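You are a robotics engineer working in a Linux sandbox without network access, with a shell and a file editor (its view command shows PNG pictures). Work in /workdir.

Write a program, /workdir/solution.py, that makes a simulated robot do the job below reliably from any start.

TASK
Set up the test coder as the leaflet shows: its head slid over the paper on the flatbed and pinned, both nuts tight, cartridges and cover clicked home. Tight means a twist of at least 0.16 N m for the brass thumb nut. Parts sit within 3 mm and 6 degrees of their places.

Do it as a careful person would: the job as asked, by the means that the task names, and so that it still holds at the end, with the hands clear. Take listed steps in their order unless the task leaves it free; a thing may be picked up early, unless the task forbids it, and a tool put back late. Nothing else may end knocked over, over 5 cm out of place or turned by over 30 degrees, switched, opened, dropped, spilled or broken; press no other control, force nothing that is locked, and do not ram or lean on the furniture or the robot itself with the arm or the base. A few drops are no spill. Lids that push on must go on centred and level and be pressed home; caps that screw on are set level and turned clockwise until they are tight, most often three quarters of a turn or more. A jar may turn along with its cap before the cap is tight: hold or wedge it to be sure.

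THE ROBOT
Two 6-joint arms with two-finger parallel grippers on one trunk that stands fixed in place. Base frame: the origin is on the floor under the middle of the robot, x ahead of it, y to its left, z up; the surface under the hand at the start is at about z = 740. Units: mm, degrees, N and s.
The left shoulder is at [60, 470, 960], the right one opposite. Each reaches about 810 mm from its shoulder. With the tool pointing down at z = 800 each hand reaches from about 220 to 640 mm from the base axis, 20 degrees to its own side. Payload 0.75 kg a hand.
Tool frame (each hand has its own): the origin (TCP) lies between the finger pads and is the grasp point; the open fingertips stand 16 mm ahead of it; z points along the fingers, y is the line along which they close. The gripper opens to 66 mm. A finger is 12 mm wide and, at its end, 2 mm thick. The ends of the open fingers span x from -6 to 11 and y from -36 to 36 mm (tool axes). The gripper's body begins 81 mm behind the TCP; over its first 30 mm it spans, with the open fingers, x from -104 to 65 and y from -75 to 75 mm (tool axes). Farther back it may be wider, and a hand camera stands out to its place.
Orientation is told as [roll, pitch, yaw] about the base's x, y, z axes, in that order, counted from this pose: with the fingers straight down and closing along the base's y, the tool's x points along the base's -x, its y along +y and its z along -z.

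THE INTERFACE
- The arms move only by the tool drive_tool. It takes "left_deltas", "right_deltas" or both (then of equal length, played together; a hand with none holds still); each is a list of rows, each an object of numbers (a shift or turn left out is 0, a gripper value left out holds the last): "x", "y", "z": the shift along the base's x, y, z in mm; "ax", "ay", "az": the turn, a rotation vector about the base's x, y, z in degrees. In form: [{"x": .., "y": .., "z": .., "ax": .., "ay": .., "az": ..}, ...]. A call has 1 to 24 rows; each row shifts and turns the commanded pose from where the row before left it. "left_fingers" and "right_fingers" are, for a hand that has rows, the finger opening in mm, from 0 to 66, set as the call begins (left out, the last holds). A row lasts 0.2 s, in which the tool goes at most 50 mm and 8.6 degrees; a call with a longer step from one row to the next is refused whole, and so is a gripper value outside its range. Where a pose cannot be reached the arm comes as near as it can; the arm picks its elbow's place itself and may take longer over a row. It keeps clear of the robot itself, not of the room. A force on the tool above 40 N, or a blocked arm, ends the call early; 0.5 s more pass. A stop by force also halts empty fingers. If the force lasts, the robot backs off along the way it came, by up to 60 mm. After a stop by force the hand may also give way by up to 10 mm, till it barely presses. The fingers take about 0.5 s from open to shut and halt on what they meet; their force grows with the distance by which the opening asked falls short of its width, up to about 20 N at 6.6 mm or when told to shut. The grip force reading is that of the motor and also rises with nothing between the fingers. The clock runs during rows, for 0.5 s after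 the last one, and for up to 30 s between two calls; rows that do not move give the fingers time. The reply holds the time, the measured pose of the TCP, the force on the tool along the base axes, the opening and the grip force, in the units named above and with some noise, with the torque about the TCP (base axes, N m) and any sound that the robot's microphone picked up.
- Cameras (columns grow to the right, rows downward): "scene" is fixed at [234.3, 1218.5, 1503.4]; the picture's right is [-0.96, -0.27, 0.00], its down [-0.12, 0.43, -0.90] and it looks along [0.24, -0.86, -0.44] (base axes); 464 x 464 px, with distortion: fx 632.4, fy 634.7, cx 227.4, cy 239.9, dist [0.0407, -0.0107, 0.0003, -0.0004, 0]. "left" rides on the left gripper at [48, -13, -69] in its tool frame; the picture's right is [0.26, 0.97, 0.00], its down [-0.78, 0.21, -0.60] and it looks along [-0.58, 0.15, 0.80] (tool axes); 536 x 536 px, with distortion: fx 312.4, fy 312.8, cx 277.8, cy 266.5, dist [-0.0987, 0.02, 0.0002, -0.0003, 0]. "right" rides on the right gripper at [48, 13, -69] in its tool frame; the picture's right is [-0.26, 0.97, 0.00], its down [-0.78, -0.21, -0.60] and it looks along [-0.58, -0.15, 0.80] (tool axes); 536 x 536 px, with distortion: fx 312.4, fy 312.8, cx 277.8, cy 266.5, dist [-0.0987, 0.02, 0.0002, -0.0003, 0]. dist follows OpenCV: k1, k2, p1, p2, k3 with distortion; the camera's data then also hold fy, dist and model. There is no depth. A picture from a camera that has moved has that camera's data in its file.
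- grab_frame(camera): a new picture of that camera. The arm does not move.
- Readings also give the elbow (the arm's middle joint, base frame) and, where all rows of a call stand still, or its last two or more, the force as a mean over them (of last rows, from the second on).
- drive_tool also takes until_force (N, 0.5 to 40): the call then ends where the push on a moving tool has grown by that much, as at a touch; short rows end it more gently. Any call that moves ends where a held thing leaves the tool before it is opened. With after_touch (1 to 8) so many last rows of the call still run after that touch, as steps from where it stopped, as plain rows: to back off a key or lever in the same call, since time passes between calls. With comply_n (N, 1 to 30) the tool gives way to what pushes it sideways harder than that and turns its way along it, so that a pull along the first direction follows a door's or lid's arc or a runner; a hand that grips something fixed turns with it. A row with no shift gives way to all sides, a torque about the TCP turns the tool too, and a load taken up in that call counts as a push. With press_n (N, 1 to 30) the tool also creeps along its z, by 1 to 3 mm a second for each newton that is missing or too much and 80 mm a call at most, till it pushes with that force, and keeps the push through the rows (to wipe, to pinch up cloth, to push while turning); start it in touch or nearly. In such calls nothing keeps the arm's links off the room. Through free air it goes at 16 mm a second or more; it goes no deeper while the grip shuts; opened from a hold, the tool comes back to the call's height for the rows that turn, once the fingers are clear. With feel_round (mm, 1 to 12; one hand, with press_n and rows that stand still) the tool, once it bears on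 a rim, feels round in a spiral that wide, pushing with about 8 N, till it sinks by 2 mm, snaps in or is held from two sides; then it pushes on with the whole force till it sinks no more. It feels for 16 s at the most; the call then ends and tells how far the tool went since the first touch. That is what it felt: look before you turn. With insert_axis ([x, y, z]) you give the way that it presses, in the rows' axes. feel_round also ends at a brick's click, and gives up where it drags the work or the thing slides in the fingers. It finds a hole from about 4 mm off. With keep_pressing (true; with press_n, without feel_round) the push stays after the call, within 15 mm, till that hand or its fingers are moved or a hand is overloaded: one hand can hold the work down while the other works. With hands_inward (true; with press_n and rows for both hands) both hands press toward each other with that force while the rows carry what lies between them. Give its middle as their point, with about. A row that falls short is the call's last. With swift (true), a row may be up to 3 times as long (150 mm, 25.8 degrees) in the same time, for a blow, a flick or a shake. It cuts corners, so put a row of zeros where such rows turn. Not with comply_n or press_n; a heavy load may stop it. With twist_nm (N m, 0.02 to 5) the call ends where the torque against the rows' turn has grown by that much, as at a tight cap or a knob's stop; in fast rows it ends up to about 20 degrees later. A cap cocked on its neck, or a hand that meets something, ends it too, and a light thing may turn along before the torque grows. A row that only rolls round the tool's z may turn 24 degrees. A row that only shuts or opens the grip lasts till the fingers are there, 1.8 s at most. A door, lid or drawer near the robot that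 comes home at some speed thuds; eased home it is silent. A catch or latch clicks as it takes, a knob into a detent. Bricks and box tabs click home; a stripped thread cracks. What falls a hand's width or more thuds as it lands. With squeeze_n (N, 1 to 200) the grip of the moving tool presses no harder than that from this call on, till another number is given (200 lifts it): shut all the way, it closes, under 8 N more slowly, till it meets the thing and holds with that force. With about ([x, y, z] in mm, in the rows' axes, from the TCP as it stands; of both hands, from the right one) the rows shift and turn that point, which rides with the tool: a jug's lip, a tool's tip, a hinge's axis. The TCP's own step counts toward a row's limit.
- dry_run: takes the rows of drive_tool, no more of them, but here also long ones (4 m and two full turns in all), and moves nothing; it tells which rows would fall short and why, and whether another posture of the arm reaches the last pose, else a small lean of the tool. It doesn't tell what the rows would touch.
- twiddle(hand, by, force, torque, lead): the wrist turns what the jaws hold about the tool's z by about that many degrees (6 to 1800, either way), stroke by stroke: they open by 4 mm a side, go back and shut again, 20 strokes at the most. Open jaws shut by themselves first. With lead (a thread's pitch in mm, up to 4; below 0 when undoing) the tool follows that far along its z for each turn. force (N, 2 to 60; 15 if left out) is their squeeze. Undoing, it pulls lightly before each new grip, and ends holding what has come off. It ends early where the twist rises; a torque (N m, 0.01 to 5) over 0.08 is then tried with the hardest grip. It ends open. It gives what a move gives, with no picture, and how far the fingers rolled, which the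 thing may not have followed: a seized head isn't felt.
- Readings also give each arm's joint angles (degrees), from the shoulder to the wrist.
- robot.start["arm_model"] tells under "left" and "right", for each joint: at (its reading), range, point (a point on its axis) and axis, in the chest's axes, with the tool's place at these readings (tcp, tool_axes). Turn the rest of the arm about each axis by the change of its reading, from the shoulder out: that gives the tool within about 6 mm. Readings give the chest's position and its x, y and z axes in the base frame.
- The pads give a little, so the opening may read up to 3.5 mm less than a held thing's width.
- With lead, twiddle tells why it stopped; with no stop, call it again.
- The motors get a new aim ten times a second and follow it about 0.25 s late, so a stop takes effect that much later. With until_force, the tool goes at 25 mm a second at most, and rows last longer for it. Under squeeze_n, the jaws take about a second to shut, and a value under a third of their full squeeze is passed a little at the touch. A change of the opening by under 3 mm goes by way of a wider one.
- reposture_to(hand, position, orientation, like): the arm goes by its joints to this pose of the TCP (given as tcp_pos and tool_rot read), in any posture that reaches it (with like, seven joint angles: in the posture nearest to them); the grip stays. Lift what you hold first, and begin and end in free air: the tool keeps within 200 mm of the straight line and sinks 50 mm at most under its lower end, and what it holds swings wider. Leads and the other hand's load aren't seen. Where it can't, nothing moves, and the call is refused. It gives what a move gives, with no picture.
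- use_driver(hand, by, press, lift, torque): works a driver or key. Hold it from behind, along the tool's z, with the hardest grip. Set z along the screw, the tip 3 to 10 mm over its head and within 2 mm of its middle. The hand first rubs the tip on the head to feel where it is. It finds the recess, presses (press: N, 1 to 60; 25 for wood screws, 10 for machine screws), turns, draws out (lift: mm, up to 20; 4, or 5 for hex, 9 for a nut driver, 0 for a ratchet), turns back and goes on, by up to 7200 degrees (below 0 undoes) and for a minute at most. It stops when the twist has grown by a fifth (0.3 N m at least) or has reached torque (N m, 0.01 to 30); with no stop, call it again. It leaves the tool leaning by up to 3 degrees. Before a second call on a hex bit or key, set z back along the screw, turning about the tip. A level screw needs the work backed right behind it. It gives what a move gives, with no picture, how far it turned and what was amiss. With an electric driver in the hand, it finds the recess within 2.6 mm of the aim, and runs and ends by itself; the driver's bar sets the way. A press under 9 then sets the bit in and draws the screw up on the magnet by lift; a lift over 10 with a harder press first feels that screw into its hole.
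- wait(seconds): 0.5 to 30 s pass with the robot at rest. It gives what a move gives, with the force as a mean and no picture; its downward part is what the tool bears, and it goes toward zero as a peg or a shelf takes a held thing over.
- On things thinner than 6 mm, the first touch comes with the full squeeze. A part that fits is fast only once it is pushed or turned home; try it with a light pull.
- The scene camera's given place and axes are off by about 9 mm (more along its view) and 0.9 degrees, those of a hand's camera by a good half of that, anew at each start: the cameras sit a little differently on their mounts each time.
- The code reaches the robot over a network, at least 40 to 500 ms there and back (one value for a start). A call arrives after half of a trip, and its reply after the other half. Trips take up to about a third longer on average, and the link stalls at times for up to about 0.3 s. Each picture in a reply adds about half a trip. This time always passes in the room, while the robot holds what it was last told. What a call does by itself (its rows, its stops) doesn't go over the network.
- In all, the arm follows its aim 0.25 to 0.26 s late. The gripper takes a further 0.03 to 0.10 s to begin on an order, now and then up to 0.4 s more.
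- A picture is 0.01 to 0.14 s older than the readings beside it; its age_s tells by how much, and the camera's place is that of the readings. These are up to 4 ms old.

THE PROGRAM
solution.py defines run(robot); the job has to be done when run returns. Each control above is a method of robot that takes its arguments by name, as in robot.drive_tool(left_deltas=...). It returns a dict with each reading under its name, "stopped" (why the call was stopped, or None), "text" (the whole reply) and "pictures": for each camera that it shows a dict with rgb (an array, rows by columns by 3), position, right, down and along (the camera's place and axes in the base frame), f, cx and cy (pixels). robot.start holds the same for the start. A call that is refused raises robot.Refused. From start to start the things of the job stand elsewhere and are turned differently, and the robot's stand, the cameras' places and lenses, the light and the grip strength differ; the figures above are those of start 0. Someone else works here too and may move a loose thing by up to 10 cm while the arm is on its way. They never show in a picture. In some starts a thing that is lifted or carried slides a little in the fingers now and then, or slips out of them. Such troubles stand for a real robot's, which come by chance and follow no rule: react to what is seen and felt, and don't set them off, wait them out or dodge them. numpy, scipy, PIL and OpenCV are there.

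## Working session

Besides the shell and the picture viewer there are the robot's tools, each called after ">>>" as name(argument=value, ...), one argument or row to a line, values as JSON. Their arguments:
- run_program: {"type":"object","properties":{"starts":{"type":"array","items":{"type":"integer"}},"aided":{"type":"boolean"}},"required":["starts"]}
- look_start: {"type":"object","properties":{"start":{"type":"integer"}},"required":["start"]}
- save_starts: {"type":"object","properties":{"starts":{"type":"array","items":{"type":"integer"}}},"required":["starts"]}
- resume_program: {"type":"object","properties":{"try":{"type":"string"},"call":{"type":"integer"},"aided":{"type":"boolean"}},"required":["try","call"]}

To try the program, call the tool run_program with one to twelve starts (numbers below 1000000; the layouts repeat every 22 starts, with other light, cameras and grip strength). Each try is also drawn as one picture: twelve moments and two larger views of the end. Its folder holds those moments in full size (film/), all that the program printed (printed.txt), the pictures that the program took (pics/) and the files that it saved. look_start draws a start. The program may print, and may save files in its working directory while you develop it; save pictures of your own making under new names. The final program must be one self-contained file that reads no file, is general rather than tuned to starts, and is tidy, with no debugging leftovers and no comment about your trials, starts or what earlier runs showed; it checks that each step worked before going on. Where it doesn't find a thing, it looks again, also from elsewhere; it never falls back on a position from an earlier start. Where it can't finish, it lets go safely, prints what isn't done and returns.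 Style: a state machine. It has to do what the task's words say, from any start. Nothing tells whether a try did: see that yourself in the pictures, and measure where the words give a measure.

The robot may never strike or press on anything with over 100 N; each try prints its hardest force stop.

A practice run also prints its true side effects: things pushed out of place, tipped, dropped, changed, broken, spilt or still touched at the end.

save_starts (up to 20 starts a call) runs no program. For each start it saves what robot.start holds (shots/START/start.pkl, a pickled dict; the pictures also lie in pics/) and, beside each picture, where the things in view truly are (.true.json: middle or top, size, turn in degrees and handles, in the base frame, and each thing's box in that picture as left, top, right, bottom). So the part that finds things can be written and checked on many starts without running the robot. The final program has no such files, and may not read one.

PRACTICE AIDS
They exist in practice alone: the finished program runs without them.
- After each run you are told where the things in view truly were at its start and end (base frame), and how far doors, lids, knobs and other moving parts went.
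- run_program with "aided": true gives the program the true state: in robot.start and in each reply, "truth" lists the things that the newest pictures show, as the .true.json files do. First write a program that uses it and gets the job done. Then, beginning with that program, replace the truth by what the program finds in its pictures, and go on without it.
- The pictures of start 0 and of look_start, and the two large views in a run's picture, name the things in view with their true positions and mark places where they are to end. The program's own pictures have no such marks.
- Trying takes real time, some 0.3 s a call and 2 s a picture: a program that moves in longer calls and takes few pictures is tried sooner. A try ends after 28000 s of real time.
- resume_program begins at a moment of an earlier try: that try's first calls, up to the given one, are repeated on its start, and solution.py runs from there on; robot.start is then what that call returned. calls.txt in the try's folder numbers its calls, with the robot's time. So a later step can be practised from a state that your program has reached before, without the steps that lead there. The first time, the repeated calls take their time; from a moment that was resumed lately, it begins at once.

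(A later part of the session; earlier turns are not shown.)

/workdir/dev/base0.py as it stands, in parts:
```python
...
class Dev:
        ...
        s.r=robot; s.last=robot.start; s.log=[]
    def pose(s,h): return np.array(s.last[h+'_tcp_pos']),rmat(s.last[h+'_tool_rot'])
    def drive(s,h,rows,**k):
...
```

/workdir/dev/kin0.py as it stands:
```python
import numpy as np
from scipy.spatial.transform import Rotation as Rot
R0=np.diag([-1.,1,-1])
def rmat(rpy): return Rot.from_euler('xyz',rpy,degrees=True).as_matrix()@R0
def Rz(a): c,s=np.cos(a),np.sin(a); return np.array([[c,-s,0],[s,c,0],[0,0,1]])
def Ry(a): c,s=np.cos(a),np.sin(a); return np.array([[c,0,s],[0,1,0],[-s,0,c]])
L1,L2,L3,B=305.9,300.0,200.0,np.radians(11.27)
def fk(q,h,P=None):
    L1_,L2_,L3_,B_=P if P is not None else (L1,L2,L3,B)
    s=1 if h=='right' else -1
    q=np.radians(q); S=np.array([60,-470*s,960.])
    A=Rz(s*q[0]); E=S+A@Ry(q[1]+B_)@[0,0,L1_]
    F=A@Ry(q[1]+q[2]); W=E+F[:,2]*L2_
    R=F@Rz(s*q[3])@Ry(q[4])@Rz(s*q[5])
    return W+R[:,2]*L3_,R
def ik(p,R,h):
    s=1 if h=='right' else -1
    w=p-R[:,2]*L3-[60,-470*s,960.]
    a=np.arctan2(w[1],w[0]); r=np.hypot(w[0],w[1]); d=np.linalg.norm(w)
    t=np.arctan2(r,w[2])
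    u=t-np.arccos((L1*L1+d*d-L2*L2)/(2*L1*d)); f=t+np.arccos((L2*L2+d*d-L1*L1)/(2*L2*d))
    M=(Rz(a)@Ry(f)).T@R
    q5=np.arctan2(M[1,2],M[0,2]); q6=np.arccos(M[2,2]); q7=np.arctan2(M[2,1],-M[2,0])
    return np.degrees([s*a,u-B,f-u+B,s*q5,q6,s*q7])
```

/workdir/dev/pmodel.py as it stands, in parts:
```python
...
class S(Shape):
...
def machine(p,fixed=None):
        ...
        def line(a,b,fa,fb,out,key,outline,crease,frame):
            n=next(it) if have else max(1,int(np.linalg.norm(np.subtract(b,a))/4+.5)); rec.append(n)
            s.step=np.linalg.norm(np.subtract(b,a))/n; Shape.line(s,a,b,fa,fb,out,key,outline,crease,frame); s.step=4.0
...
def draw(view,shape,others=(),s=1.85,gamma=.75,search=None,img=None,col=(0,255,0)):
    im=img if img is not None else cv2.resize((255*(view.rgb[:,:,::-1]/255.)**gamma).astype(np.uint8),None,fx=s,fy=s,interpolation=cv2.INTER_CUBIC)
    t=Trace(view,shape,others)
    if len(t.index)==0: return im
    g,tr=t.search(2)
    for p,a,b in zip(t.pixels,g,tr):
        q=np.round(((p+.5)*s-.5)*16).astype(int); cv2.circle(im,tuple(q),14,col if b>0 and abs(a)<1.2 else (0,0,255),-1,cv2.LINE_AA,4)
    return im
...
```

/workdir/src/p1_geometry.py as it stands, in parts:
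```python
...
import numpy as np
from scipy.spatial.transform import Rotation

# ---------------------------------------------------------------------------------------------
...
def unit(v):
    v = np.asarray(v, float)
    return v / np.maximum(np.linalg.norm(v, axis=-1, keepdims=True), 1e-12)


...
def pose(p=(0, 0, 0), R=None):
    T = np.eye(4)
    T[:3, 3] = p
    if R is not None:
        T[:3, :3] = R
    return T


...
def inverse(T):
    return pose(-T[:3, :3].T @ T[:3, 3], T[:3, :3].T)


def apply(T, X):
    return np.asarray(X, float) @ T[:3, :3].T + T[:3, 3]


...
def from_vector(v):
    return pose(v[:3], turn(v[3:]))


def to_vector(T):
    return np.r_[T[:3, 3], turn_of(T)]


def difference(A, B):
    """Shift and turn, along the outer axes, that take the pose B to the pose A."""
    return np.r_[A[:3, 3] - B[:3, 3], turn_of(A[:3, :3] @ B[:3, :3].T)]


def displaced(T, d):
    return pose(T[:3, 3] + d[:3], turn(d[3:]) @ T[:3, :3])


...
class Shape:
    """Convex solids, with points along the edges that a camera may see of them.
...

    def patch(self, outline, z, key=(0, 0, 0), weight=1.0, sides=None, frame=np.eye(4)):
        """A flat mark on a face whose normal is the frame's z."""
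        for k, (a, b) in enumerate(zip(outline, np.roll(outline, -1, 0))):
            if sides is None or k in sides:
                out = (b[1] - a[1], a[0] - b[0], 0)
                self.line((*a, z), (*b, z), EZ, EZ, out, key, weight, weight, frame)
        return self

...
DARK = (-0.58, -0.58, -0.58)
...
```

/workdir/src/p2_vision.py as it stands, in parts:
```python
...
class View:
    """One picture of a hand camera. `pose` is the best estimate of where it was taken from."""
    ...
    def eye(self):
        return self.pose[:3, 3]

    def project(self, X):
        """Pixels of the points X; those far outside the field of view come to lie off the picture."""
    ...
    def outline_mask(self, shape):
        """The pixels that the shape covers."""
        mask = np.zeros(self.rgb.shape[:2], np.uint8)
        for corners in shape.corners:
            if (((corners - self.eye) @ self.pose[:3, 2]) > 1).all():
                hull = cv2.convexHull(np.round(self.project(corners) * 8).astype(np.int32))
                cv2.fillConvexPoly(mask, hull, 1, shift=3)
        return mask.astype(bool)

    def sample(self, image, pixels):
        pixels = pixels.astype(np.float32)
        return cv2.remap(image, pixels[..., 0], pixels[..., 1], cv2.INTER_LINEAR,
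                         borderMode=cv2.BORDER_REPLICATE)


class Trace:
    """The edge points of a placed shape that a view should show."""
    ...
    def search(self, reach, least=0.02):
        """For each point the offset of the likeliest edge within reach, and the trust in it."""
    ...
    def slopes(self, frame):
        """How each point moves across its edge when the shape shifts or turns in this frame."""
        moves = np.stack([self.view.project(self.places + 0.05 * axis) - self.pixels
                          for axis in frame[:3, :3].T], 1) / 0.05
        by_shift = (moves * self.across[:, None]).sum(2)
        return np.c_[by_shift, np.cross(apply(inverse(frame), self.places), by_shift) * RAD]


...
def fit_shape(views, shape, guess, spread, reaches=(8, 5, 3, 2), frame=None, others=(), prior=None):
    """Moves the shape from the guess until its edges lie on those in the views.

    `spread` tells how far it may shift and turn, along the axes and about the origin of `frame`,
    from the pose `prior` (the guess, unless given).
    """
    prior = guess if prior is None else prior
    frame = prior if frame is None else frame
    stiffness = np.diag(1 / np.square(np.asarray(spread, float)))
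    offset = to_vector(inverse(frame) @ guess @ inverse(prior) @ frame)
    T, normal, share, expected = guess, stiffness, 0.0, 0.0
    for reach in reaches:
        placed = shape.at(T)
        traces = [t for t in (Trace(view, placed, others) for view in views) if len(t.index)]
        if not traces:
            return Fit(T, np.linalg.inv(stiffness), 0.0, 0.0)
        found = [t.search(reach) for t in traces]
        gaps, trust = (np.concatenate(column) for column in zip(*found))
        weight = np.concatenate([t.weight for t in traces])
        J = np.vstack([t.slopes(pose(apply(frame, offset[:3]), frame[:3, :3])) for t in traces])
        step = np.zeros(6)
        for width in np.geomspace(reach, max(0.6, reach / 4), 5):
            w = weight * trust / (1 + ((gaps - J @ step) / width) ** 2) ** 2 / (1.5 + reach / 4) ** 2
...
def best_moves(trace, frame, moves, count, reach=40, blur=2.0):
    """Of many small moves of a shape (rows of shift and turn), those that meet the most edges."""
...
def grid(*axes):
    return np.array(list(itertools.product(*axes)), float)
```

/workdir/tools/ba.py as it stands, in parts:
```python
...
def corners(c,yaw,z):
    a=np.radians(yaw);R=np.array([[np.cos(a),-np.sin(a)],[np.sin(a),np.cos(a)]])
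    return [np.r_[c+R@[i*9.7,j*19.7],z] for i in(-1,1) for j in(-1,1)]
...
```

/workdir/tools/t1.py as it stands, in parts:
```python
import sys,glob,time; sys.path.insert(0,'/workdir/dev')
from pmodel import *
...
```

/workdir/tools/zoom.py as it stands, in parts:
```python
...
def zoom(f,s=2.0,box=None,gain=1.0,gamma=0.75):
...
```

```bash
ls /workdir/runs
```

```text
002_start1
004_start20
005_start20
006_start20
007_start20
008_start10
008_start2
008_start7
008_start9
```

```bash
cd /workdir; cat > dev/logs.py <<'E'
import pickle,glob,cv2,numpy as np,os
def load(run):
    log,notes=pickle.load(open(f'/workdir/runs/{run}/log.pkl','rb'))
    files={c:sorted(f for f in glob.glob(f'/workdir/runs/{run}/pics/*_{c}.png')) for c in('left','right','scene')}
    for name,k,r,t in log:
        for c,p in r.get('pictures',{}).items():
            p['file']=files[c].pop(0) if files[c] else None
    return log,notes
def pic(p):
    p=dict(p); p['rgb']=cv2.imread(p['file'])[:,:,::-1].copy(); return p
E
python3 -c "
import sys; sys.path[:0]=['dev','tools']
from logs import *; from zoom import zoom
import os
for s in (2,7,9,10):
    log,n=load(f'008_start{s}'); print(log[-1][3],os.path.getmtime(f'runs/008_start{s}/solution.py')%10000,os.path.getmtime(f'runs/008_start{s}/log.pkl')%10000)
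log,n=load('008_start2')
P=[r['pictures'] for a,k,r,t in log if a=='grab_frame']
ims=[zoom(p[c]['file'],1.23,gamma=.55) for p in P[:6] for c in p]
cv2.imwrite('view/a.png',np.vstack([np.hstack(ims[:3]),np.hstack(ims[3:])]))
print([(r['left_gripper_width'],r['right_gripper_width']) for a,k,r,t in log[:14] if a=='drive_tool'])
"
```

```text
116.17278790473938 9736.06513786316 9855.098211050034
115.9812924861908 9737.269392490387 9855.751132965088
127.10007119178772 9737.42132306099 9867.026211500168
128.70632815361023 9737.32342839241 9868.770211458206
[(44.1, 66.1), (21.8, 66.1), (0.0, 66.1), (66.0, 66.1), (66.0, 44.0), (66.0, 21.8), (66.0, 0.0)]
```

View /workdir/view/a.png

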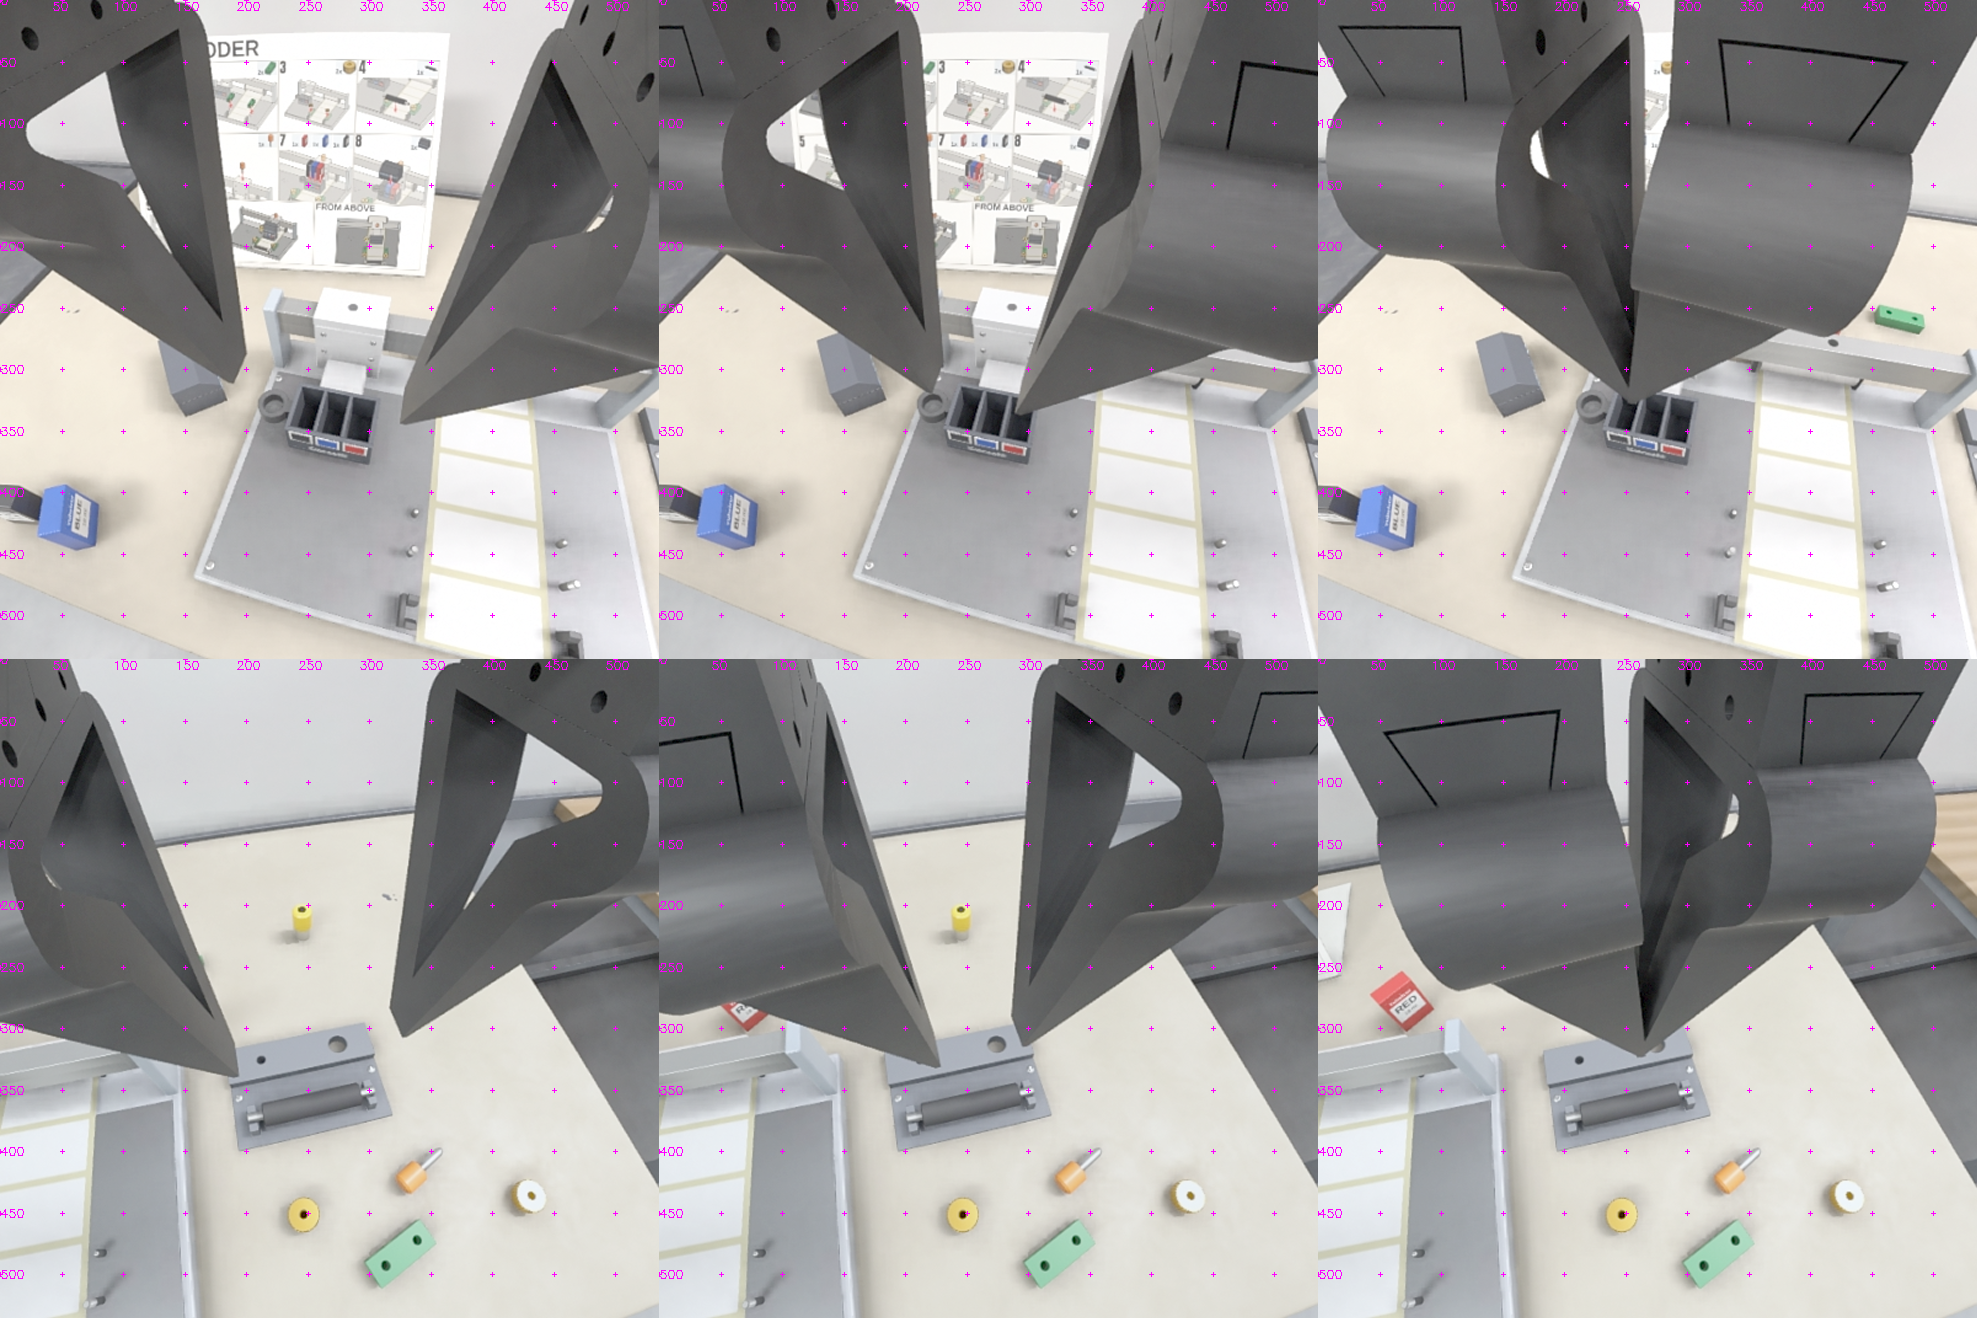

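```bash
cd /workdir; cat > tools/fing.py <<'E'
import sys; sys.path.insert(0,'/workdir/dev')
from pmodel import *
from logs import *
from kin0 import rmat
from scipy.optimize import least_squares
np.set_printoptions(precision=2,suppress=True,linewidth=200)
O=[('l2',44.1,1.23,0,0,{1:dict(N=(234,383),F=(246,353),A=(221,319),W=(179,29),K=(119,245)),-1:dict(N=(402,424),F=(405,404),A=(428,372),W=(552,61),K=(512,328))}),
('l2',21.8,1.23,659,0,{1:dict(N=(932,395),F=(944,365),A=(926,329),W=(898,31),K=(820,256)),-1:dict(N=(1017,415),A=(1040,362),W=(1133,55),K=(1084,308),O=(1222,349))}),
('l2',0,1.23,1318,0,{1:dict(N=(1633,404),K=(1565,272),O=(1453,261),W=(1628,38)),-1:dict(K=(1632,289),O=(1787,329))}),
('r2',44,1.23,0,659,{1:dict(N=(238,1078),F=(234,1048),A=(213,1016),W=(92,722),K=(128,982)),-1:dict(N=(403,1037),F=(390,1006),A=(413,976),W=(456,690),K=(528,907))}),
('r2',21.8,1.23,659,659,{1:dict(N=(939,1067),A=(921,1010),W=(828,712),K=(877,965),O=(744,1010)),-1:dict(N=(1025,1047),F=(1012,1017),A=(1030,984),W=(1056,692),K=(1140,914))}),
('r2',0,1.23,1318,659,{1:dict(N=(1643,1056),K=(1641,945),O=(1490,984)),-1:dict(K=(1702,929),W=(1645,700))}),
('l20',66,1.85,0,0,{1:dict(N=(247,567),F=(271,520),A=(219,469)),-1:dict(N=(641,670),F=(647,610),A=(692,579),W=(954,71),K=(903,549))}),
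('r20',66,1.85,0,0,{1:dict(N=(285,654),F=(283,603),A=(238,569),W=(12,146),K=(60,537)),-1:dict(N=(650,563),F=(628,522),A=(668,473),W=(738,64),K=(880,362))})]
import pickle
d=pickle.load(open('shots/20/start.pkl','rb')); V={}
for h in('left','right'):
    v=View(d['pictures'][h]); T=pose(d[h+'_tcp_pos'],rmat(d[h+'_tool_rot'])); V[h[0]]=(v,inverse(T)@v.told); print(V[h[0]][1].round(4))
names='NFAWKO'; cams=['l2','r2','l20','r20']
def res(x):
    o=[]
    for c,w,s,ox,oy,ob in O:
        v,M=V[c[0]]; v.pose=displaced(M,x[18+6*cams.index(c):][:6])
        for sg,pp in ob.items():
            for n,q in pp.items():
                p=x[3*names.index(n):][:3]; q=535-((np.array(q)-[ox,oy]+.5)/s-.5)
                o+=list(v.project([p[0],sg*(w/2+p[1]),p[2]])-q)
    return np.r_[o,(x[18:].reshape(-1,6)/[3,3,3,.4,.4,.4]).ravel()]
r=least_squares(res,np.r_[[6,0,16,-4,0,16,0,0,0,-20,0,-50,15,0,-35,15,15,-35],np.zeros(24)],loss='soft_l1')
print(r.x[:18].reshape(-1,3));print(r.x[18:].reshape(-1,6));print(r.fun[:-24])
E
python3 tools/fing.py
```

```text
[[  0.26  -0.78  -0.58  47.54]
 [  0.97   0.21   0.15 -12.48]
 [  0.    -0.6    0.8  -68.45]
 [  0.     0.     0.     1.  ]]
[[ -0.26  -0.78  -0.58  47.64]
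 [  0.97  -0.2   -0.15  13.12]
 [  0.    -0.6    0.8  -69.83]
 [  0.     0.     0.     1.  ]]
[[  5.87   0.24  20.05]
 [ -3.2   -0.14  19.07]
 [ -0.54   2.07   1.94]
 [-17.34   6.42 -52.01]
 [ 18.35   4.34 -36.4 ]
 [ 16.54  22.88 -32.58]]
[[ 0.26 -0.22 -0.19 -0.44 -0.42 -0.63]
 [ 1.13 -0.68 -0.36 -0.42  0.24 -0.18]
 [-5.85 -4.35  3.57  0.22  0.26 -0.46]
 [ 1.52 -0.75 -2.16 -0.   -0.15  0.99]]
[ 0.81 -0.43 -0.34 -0.98 -1.4  -1.59 -0.5  -0.49 20.17 -0.02  0.38 -1.28 -0.65 10.02 -0.53  4.17 -2.4  -1.04 -0.48  0.21  0.19  1.04  0.11  1.32  0.1  -1.51 -3.18 -0.71 -4.35 -2.1   0.63  0.15  2.4
  5.16  0.7   2.98 11.47  1.04  1.    0.01  1.37  0.05  0.58 -1.58  0.9  -0.4  -0.22  1.87 -1.84  1.07 -0.79 -0.45  0.03  0.74  0.03  3.23  0.97 -3.01  1.15 -2.44 -3.56 -0.19 -0.19 -0.43 -0.29 -2.06
 -0.44 -0.03 -0.75  1.01 -7.78  3.   -0.83 -0.03  0.94  0.71  0.08 -1.29 -8.62  1.95 -0.07  6.32  1.59 -0.13  0.45 -0.21  0.83 -1.22  2.32  0.13 12.17 -2.07  2.21 -1.01  2.85  0.35 -0.17 -0.04 -2.82
 -1.96 -0.5   2.87  0.12  0.31 -0.16 -0.61  0.02  0.2  -0.11  0.72  0.26 -1.35 -0.28  0.32  0.56  0.01 -0.37 -0.11 -0.96 -0.15  0.14 -0.52 -0.12 -1.13 -0.39  0.13  2.22  0.32  0.11  0.96 -0.38  1.12
 -0.42  0.94 -5.33 -0.41  2.71 -0.64]
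```

```bash
cd /workdir; cat > dev/pfit.py <<'E'
from pmodel import *
def param_fit(groups,model,P,free,psig,reaches=(4,3,2,2),verbose=True):
    """groups: dict(views=[(view,arg)],T,prior,frame,spread[,others]); model(p,arg)->Shape with a fixed number of edge points"""
    P=dict(P); Pp=dict(P); n=len(free)
    for reach in reaches:
        cache={}
        def shapes(arg):
            if arg not in cache:
                s=model(P,arg); D=[(model({**P,k:P[k]+.05},arg).edges[:,:3]-s.edges[:,:3])/.05 for k in free]
                cache[arg]=(s,np.stack(D,1))
            return cache[arg]
        data=[]
        for g in groups:
            fr=g['frame']; off=to_vector(inverse(fr)@g['T']@inverse(g['prior'])@fr); A=[];B=[];G=[];W=[]
            for v,arg in g['views']:
                s,D=shapes(arg); t=Trace(v,s.at(g['T']),g.get('others',()))
                if not len(t.index): continue
                gap,tr=t.search(reach); S=t.slopes(pose(apply(fr,off[:3]),fr[:3,:3])); sw=t.slopes(np.eye(4))[:,:3]
                A.append(S);B.append(np.einsum('nkj,nj->nk',D[t.index]@g['T'][:3,:3].T,sw));G.append(gap);W.append(tr*t.weight)
            data.append((g,off,np.vstack(A),np.vstack(B),np.concatenate(G),np.concatenate(W)))
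        dp=np.zeros(n); steps=[np.zeros(6) for _ in data]
        for width in np.geomspace(reach,max(.6,reach/4),5):
            H=np.diag(1/np.square([psig.get(k,3) for k in free]).astype(float)); b=-H@np.array([P[k]-Pp[k] for k in free]); keep=[]
            for (g,off,A,B,G,W),st in zip(data,steps):
                w=W/(1+((G-A@st-B@dp)/width)**2)**2/4; K=np.diag(1/np.square(np.array(g['spread'],float)))
                Haa=np.linalg.inv(A.T@(A*w[:,None])+K); Hab=A.T@(B*w[:,None]); ba=A.T@(w*G)-K@off
                H=H+B.T@(B*w[:,None])-Hab.T@Haa@Hab; b=b+B.T@(w*G)-Hab.T@Haa@ba; keep.append((Haa,Hab,ba))
            dp=np.linalg.solve(H,b); steps=[Haa@(ba-Hab@dp) for Haa,Hab,ba in keep]
        sh=[]
        for (g,off,A,B,G,W),st in zip(data,steps):
            g['off']=to_vector(displaced(from_vector(off),st)); g['T']=g['frame']@from_vector(g['off'])@inverse(g['frame'])@g['prior']
            r=G-A@st-B@dp; g['rms']=np.sqrt((W*np.minimum(r*r,4)).sum()/W.sum()); sh.append(g['rms'])
        for k,d in zip(free,dp): P[k]+=d
        if verbose: print(reach,'rms',np.round(np.mean(sh),3),'max step',np.abs(dp).max().round(2))
    sd=np.sqrt(np.diag(np.linalg.inv(H)))
    if verbose: print(' '.join(f'{k}={P[k]:.2f}({s:.2f})' for k,s in zip(free,sd)))
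    return P
E
cat > tools/fing2.py <<'E'
import sys; sys.path.insert(0,'/workdir/dev')
from pfit import *
from logs import *
from kin0 import rmat
np.set_printoptions(precision=2,suppress=True,linewidth=200)
P=dict(nx=5.9,ny=0,nz=19,fx=-3.2,fy=0,fz=19,gx=-18.5,gy=5,ox=15,oy=19.5,tx=5.9,ty=.5,kx=16,ky=3.6)
def finger(p,w):
    g=type('g',(),p); s=Shape(1.5)
    for sg in(1,-1):
        def L(a,b,out,key,wt,n):
            a=np.array(a,float);b=np.array(b,float)
            for q in(a,b): q[1]=sg*(w/2+q[1])
            s.step=np.linalg.norm(a-b)/n; f=unit([48,0,-69]-a); s.line(a,b,f,f,out,key,wt,wt,np.eye(4)); s.step=1.5
        F=np.array((g.fx,g.fy,g.fz));N=np.array((g.nx,g.ny,g.nz))
        L(F+.03*(np.array((g.gx,g.gy,-40))-F),(g.gx,g.gy,-40),(-1,-sg*.5,0),DARK,1,40)
        L(F+.12*(N-F),F+.88*(N-F),(0,-sg,.3),DARK,2,6)
        T=np.array((g.tx,g.ty,g.nz)); L(T+.03*(np.array((g.ox,g.oy,-25))-T),(g.ox,g.oy,-25),(1,0,1),DARK,1,36)
    return s
G=[]
def mk(p,r,h):
    v=View(p); T=pose(r[h+'_tcp_pos'],rmat(r[h+'_tool_rot'])); m=inverse(T)@v.told; return v,m,round(r[h+'_gripper_width'],1)
ms={'left':[],'right':[]}
for s in range(24):
    d=pickle.load(open(f'shots/{s}/start.pkl','rb'))
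    for h in('left','right'):
        v,m,w=mk(d['pictures'][h],d,h); ms[h].append(to_vector(m)); vs=[(v,66.0)]
        if s in(2,7,9,10):
            log,_=load(f'008_start{s}'); last=None;k=0
            for a,kw,r,t in log[:15]:
                if a=='drive_tool': last=r
                if a=='grab_frame' and h in r['pictures'] and last[h+'_gripper_width']>10:
                    v2,m2,w2=mk(pic(r['pictures'][h]),last,h); vs.append((v2,w2))
        G.append(dict(views=vs,T=np.eye(4),prior=np.eye(4),h=h,s=s,spread=[3,3,3,.35,.35,.35]))
for h in ms: print(h,np.mean(ms[h],0),np.std(ms[h],0))
for g in G:
    for v,w in g['views']: v.pose=from_vector(np.mean(ms[g['h']],0))
    g['frame']=pose(v.eye); sh=finger(P,66); a=np.arange(-9,9.1,1.)
    mv,me=best_moves(Trace(g['views'][0][0],sh),g['frame'],grid(a,a,a,[0],[0],[0]),4,reach=60)
    fs=[fit_shape([g['views'][0][0]],sh,pose(m[:3]),g['spread'],(12,8,5,3),frame=g['frame'],prior=np.eye(4)) for m in mv]
    g['T']=max(fs,key=lambda f:f.share).pose
free=[k for k in P if k[0]!='k']
P=param_fit(G,finger,P,free,{},(8,6,4,3,3,2,2))
o=np.array([g['off'] for g in G]); print(o.mean(0),o.std(0),o[::2].mean(0),o[1::2].mean(0),np.round([g['rms'] for g in G],2))
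ims=[draw(v,finger(P,w).at(g['T']),s=1.2,gamma=.5)[::-1,::-1] for g in G[4:6] for v,w in g['views']]
cv2.imwrite('view/a.png',np.vstack([np.hstack(ims[:3]),np.hstack(ims[3:])]))
E
python3 tools/fing2.py
```

```text
left [ 47.75 -12.64 -68.6  -31.13 -23.98  72.45] [0.23 0.26 0.21 0.05 0.06 0.04]
right [ 47.8   12.7  -69.86 -25.66 -33.36 100.8 ] [0.27 0.32 0.19 0.06 0.07 0.05]
8 rms 0.476 max step 3.84
6 rms 0.383 max step 0.56
4 rms 0.353 max step 0.35
3 rms 0.336 max step 0.12
3 rms 0.337 max step 0.05
2 rms 0.328 max step 0.03
2 rms 0.329 max step 0.02
nx=6.05(3.00) ny=0.12(0.11) nz=15.48(0.52) fx=-1.86(0.44) fy=0.00(0.06) fz=15.22(0.47) gx=-21.97(0.47) gy=5.62(0.08) ox=15.95(0.43) oy=19.60(0.28) tx=7.71(0.44) ty=1.92(0.26)
[ 0.02  0.55 -0.13  0.04 -0.   -0.05] [4.2  3.59 4.03 0.21 0.18 0.29] [-0.13  0.41  0.75  0.08  0.01 -0.08] [ 0.17  0.7  -1.    0.01 -0.01 -0.03] [0.19 0.23 1.07 0.32 0.24 0.2  0.2  0.81 0.21 0.21 0.31 0.24 0.22 0.37 0.38 1.06 0.24 0.26 0.48 0.4  0.4  0.3  0.74 0.21 0.67 0.23 0.21 0.27 0.19 0.27 0.24 0.27 0.14 0.14 0.19 0.24 0.64 0.31 0.13
 0.55 0.23 0.23 0.21 0.26 0.24 0.23 0.22 0.18]
```

View /workdir/view/a.png

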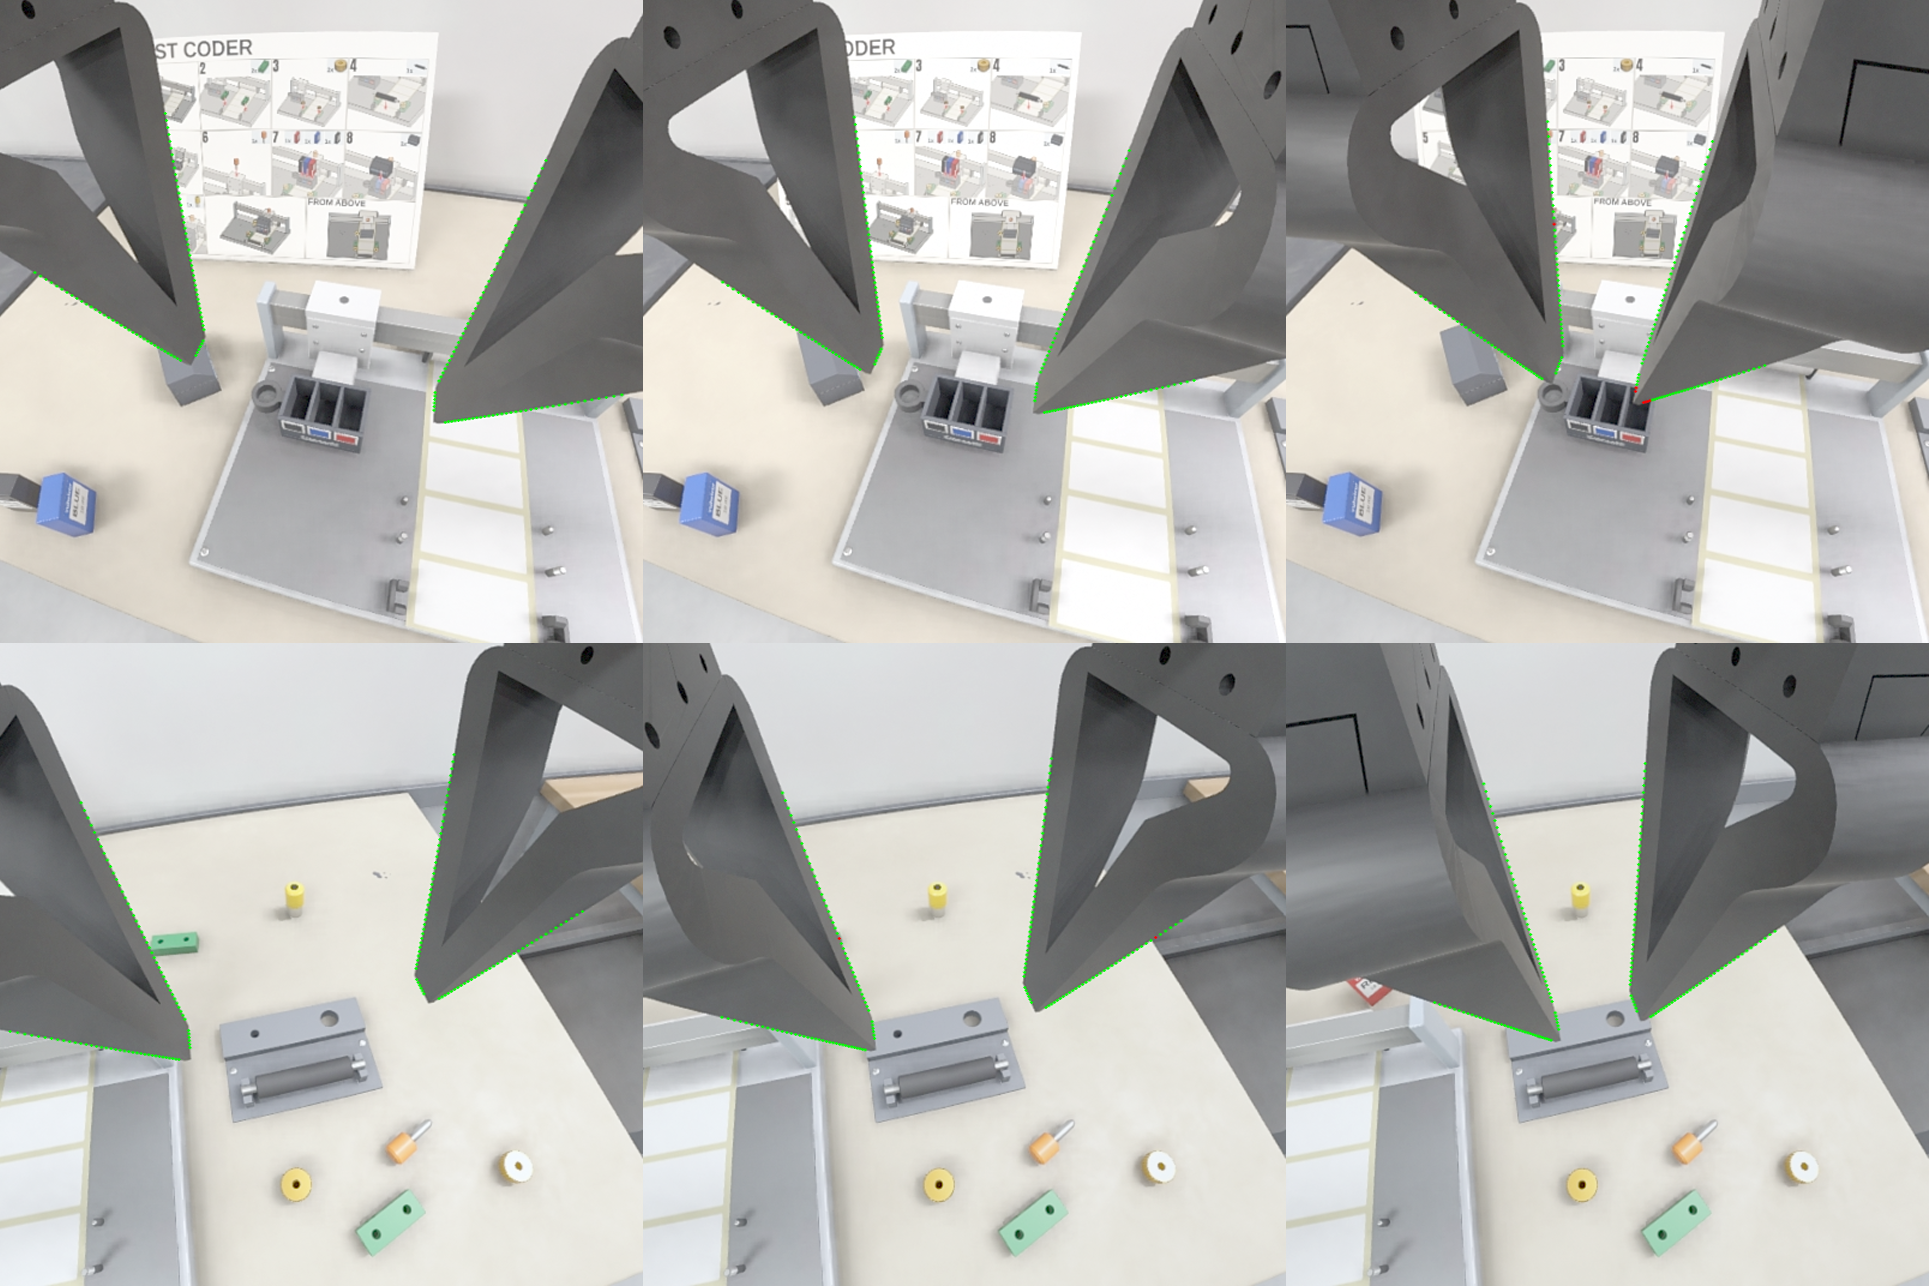

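```bash
cd /workdir; python3 - <<'E'
import re
s=open('src/p1_geometry.py').read()
s=s.replace("from scipy.spatial.transform import Rotation\n","from scipy.spatial import ConvexHull\nfrom scipy.spatial.transform import Rotation\n")
s=s.replace('''    def patch(self''','''    def hull(self, points):
        """A solid round these points, with no edges to look for."""
        points = np.asarray(points, float)
        self.solids.append(np.unique(ConvexHull(points).equations.round(5), axis=0))
        self.corners.append(points)
        return self

    def patch(self''',1)
open('src/p1_geometry.py','w').write(s)
s=open('src/p2_vision.py').read()
s=s.replace('''            if (((corners - self.eye) @ self.pose[:3, 2]) > 1).all():
                hull = cv2.convexHull(np.round(self.project(corners) * 8).astype(np.int32))
                cv2.fillConvexPoly(mask, hull, 1, shift=3)
''','''            points = (corners[:, None] + corners).reshape(-1, 3) / 2
            points = points[(points - self.eye) @ self.pose[:3, 2] > 2]
            if len(points) > 2:
                hull = cv2.convexHull(np.round(self.project(points) * 8).astype(np.int32))
                cv2.fillConvexPoly(mask, hull, 1, shift=3)
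''')
open('src/p2_vision.py','w').write(s)
E
cat > src/p3_gripper.py <<'E'
from p2_vision import *  # local
# ---------------------------------------------------------------------------------------------
# The gripper, in its tool frame.
# ---------------------------------------------------------------------------------------------

OPEN = 66.0
TIP = np.array([2.5, 0.0, 16.0])

# Sections through a finger: z, the span in x, and the span in y beyond half the opening.
FINGER_SECTIONS = ((16.0, -2.0, 7.5, 0.0, 2.0), (-5.0, -9.7, 13.0, 2.1, 12.0), (-32.0, -19.5, 18.5, 4.8, 23.0),
                   (-48.0, -25.5, 28.5, 6.0, 26.0), (-68.0, -26.0, 24.0, 6.0, 27.0))
# Boxes round the rest of the hand: the spans in x, y and z.
HAND_BOXES = ((-24, 24, -75, 75, -125, -68), (30, 66, -28, 28, -96, -64), (-116, -24, -32, 32, -165, -95),
              (-34, 34, -34, 34, -235, -125))


def finger_solids(opening):
    fingers = Shape()
    for side in (1, -1):
        rings = [[(x, side * (opening / 2 + y), z) for x in (x0, x1) for y in (y0, y1)]
                 for z, x0, x1, y0, y1 in FINGER_SECTIONS]
        fingers.hull(rings[0] + rings[1] + rings[2]).hull(rings[2] + rings[3] + rings[4])
    return fingers


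def finger_edges(opening):
    """The outline of the fingers as their own camera sees it."""
    fingers = Shape(1.5)
    for side in (1, -1):
        def at(x, y, z):
            return np.array([x, side * (opening / 2 + y), z + 0.6])

        for a, b, out, weight in ((at(-2.46, 0.17, 13.56), at(-21.97, 5.62, -40), (-1, -side / 2, 0), 1),
                                  (at(-0.91, 0.01, 15.25), at(5.1, 0.1, 15.45), (0, -side, 0.3), 2),
                                  (at(7.96, 2.45, 14.27), at(15.95, 19.6, -25), (1, 0, 1), 1)):
            facing = unit((48, 0, -69) - a)
            fingers.line(a, b, facing, facing, out, DARK, weight, weight, np.eye(4))
    return fingers


def find_mount(views, openings, nominal):
    """The camera's pose in the tool frame, from where its pictures show the fingers."""
    for view in views:
        view.pose = nominal
    shapes = [finger_edges(opening) for opening in openings]
    shifts = grid(*[np.arange(-13, 13.1, 1.0)] * 3)
    merit = np.zeros(len(shifts))
    for view, shape in zip(views, shapes):
        trace = Trace(view, shape)
        grey = cv2.GaussianBlur(view.tones.mean(2), (0, 0), 2.5)
        rise = np.dstack([cv2.Sobel(grey, cv2.CV_32F, *order) / 8 for order in ((1, 0), (0, 1))])
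        pixels = view.project(trace.places[::5] + shifts[:, None])
        strength = (view.sample(rise, pixels) * trace.across[::5]).sum(2)
        merit += np.clip(strength, -0.05, 0.05) @ trace.weight[::5]
    frame = pose(nominal[:3, 3])
    fit = fit_shape(views, shapes, pose(shifts[merit.argmax()]), (5, 5, 5, 0.4, 0.4, 0.4), (8, 6, 4, 3, 2, 2),
                    frame, prior=np.eye(4))
    return inverse(fit.pose) @ nominal, fit.share
E
python3 - <<'E'
s=open('/workdir/src/p2_vision.py').read()
s=s.replace('''    `spread` tells how far it may shift and turn, along the axes and about the origin of `frame`,
    from the pose `prior` (the guess, unless given).
    """
''','''    `spread` tells how far it may shift and turn, along the axes and about the origin of `frame`,
    from the pose `prior` (the guess, unless given). A list of shapes gives one for each view.
    """
    shapes = shape if isinstance(shape, list) else [shape] * len(views)
''')
s=s.replace('''        placed = shape.at(T)
        traces = [t for t in (Trace(view, placed, others) for view in views) if len(t.index)]
''','''        traces = [Trace(view, each.at(T), others) for view, each in zip(views, shapes)]
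        traces = [t for t in traces if len(t.index)]
''')
open('/workdir/src/p2_vision.py','w').write(s)
E
cat > tools/cal1.py <<'E'
import sys,time; sys.path.insert(0,'/workdir/dev')
from pfit import *
from p3_gripper import *
from logs import *
from kin0 import rmat
np.set_printoptions(precision=2,suppress=True,linewidth=200)
NOM={'left':from_vector([47.75,-12.64,-68.6,-31.13,-23.98,72.45]),'right':from_vector([47.8,12.7,-69.86,-25.66,-33.36,100.8])}
if __name__=='__main__':
  o=[]
  for s in range(24):
    d=pickle.load(open(f'shots/{s}/start.pkl','rb'))
    for h in('left','right'):
        t=time.time(); m,sh=find_mount([View(d['pictures'][h])],[66],NOM[h]); o.append(np.r_[difference(m,NOM[h]),sh,time.time()-t])
  o=np.array(o); print(o[::2].mean(0),o[1::2].mean(0),o.std(0),np.abs(o).max(0),np.sort(o[:,6])[:8])
  M=machine(P0); out=[]; ims=[]
  for s in (2,7,9,10):
    log,notes=load(f'008_start{s}'); T0=pose(notes[0][1]); cmd={n[0]:n for n in notes[1:]}
    for h in('left','right'):
        vs=[];last=log[0][2]; ws=[]
        for i,(a,kw,r,t) in enumerate(log):
            if a=='drive_tool': last=r
            if h in r['pictures']: vs.append((View(pic(r['pictures'][h])),last,cmd.get(i),r['pictures'][h]))
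        m,sh=find_mount([v[0] for v in vs[:3]],[v[1][h+'_gripper_width'] for v in vs[:3]],NOM[h]); print(s,h,difference(m,NOM[h]),sh)
        if s==2:
            for v,r,_,_ in vs[:4:1]:
                v.pose=m; k=v.outline_mask(finger_solids(r[h+'_gripper_width'])); im=(255*(v.rgb[:,:,::-1]/255.)**.5).astype(np.uint8); im[cv2.Canny(k.astype(np.uint8)*255,50,100)>0]=(0,255,0); ims.append(im[::-1,::-1])
        for v,r,c,p in vs[4:]:
            v.pose=m; v.blind=cv2.dilate(v.outline_mask(finger_solids(66)).astype(np.uint8),np.ones((7,7)))>0
            tool=v.told@inverse(NOM[h]); v.pose=tool@m
            fr=pose(v.eye); tr=Trace(v,M.at(T0)); a=np.arange(-5,5.1,.5)
            mv,me=best_moves(tr,fr,grid([0],[0],[0],a,a,a),4)
            fs=[fit_shape([v],M,fr@from_vector(m_)@inverse(fr)@T0,[8,8,8,3,3,3],(12,8,6,4,3,2),frame=fr,prior=T0) for m_ in mv]
            F=max(fs,key=lambda F:F.share); v.pose=T0@inverse(F.pose)@v.pose
            out.append(dict(s=s,h=h,pic=p,r=r,cmd=c,mount=m,cam=v.pose,T0=T0,share=F.share,n=F.expected,tool=tool))
        print(np.array([o['share'] for o in out[-20:]]))
  pickle.dump(out,open('dev/cal1.pkl','wb')); cv2.imwrite('view/a.png',cv2.resize(np.vstack([np.hstack(ims[:4]),np.hstack(ims[4:])]),None,fx=.8,fy=.8,interpolation=cv2.INTER_AREA))
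E
time python3 tools/cal1.py
```

```text
[ 0.52 -1.   -1.36 -0.06 -0.03 -0.06  0.97  0.25] [-0.21 -0.58  1.88 -0.01 -0.02  0.06  0.96  0.23] [4.5  3.57 5.01 0.21 0.17 0.26 0.02 0.03] [11.39 10.5  12.25  0.47  0.39  0.58  0.99  0.37] [0.88 0.92 0.93 0.94 0.94 0.94 0.95 0.95]
2 left [ 2.35  0.08 -4.68 -0.48 -0.16  0.16] 0.9729048921829218
[0.73 0.82 0.79 0.87 0.86 0.86 0.86 0.83 0.8  0.7  0.7  0.66 0.84 0.86 0.83 0.91 0.91 0.91 0.91 0.85]
2 right [ 3.45  0.62 -4.53  0.09  0.15 -0.25] 0.9811294827242162
[0.83 0.91 0.91 0.89 0.89 0.88 0.89 0.87 0.81 0.83 0.83 0.83 0.86 0.82 0.9  0.9  0.9  0.89 0.87 0.9 ]
7 left [-3.78 -2.03  0.81 -0.13 -0.24  0.23] 0.9255654806654635
[0.91 0.86 0.8  0.88 0.88 0.89 0.88 0.92 0.83 0.75 0.75 0.74 0.86 0.78 0.85 0.8  0.8  0.79 0.9  0.77]
7 right [ 0.49  0.71 -8.39 -0.1  -0.05  0.22] 0.9528598439409351
[0.85 0.82 0.85 0.84 0.84 0.84 0.76 0.83 0.78 0.86 0.86 0.85 0.77 0.74 0.81 0.9  0.9  0.89 0.82 0.82]
9 left [ 3.93 -4.58 -0.62 -0.19  0.51  0.01] 0.9066474174781771
[0.75 0.72 0.8  0.76 0.77 0.76 0.82 0.85 0.85 0.83 0.82 0.83 0.79 0.84 0.73 0.85 0.84 0.84 0.87 0.79]
9 right [ 8.99  3.56 -4.85 -0.23  0.24  0.16] 0.9482850567385147
[0.86 0.91 0.88 0.86 0.87 0.85 0.83 0.93 0.83 0.83 0.87 0.82 0.84 0.84 0.91 0.9  0.9  0.9  0.87 0.84]
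10 left [ 3.45 -8.06 -1.74  0.06 -0.19 -0.16] 0.8909050162079335
[0.77 0.8  0.85 0.82 0.82 0.82 0.83 0.81 0.81 0.79 0.78 0.8  0.81 0.85 0.82 0.81 0.82 0.82 0.81 0.85]
10 right [ 1.17  2.77  4.79  0.02 -0.15 -0.33] 0.9675235469089742
[0.82 0.91 0.89 0.88 0.88 0.87 0.91 0.85 0.89 0.84 0.85 0.84 0.86 0.84 0.89 0.88 0.88 0.88 0.88 0.86]
real	2m26.575s
user	3m52.493s
sys	0m7.771s
```

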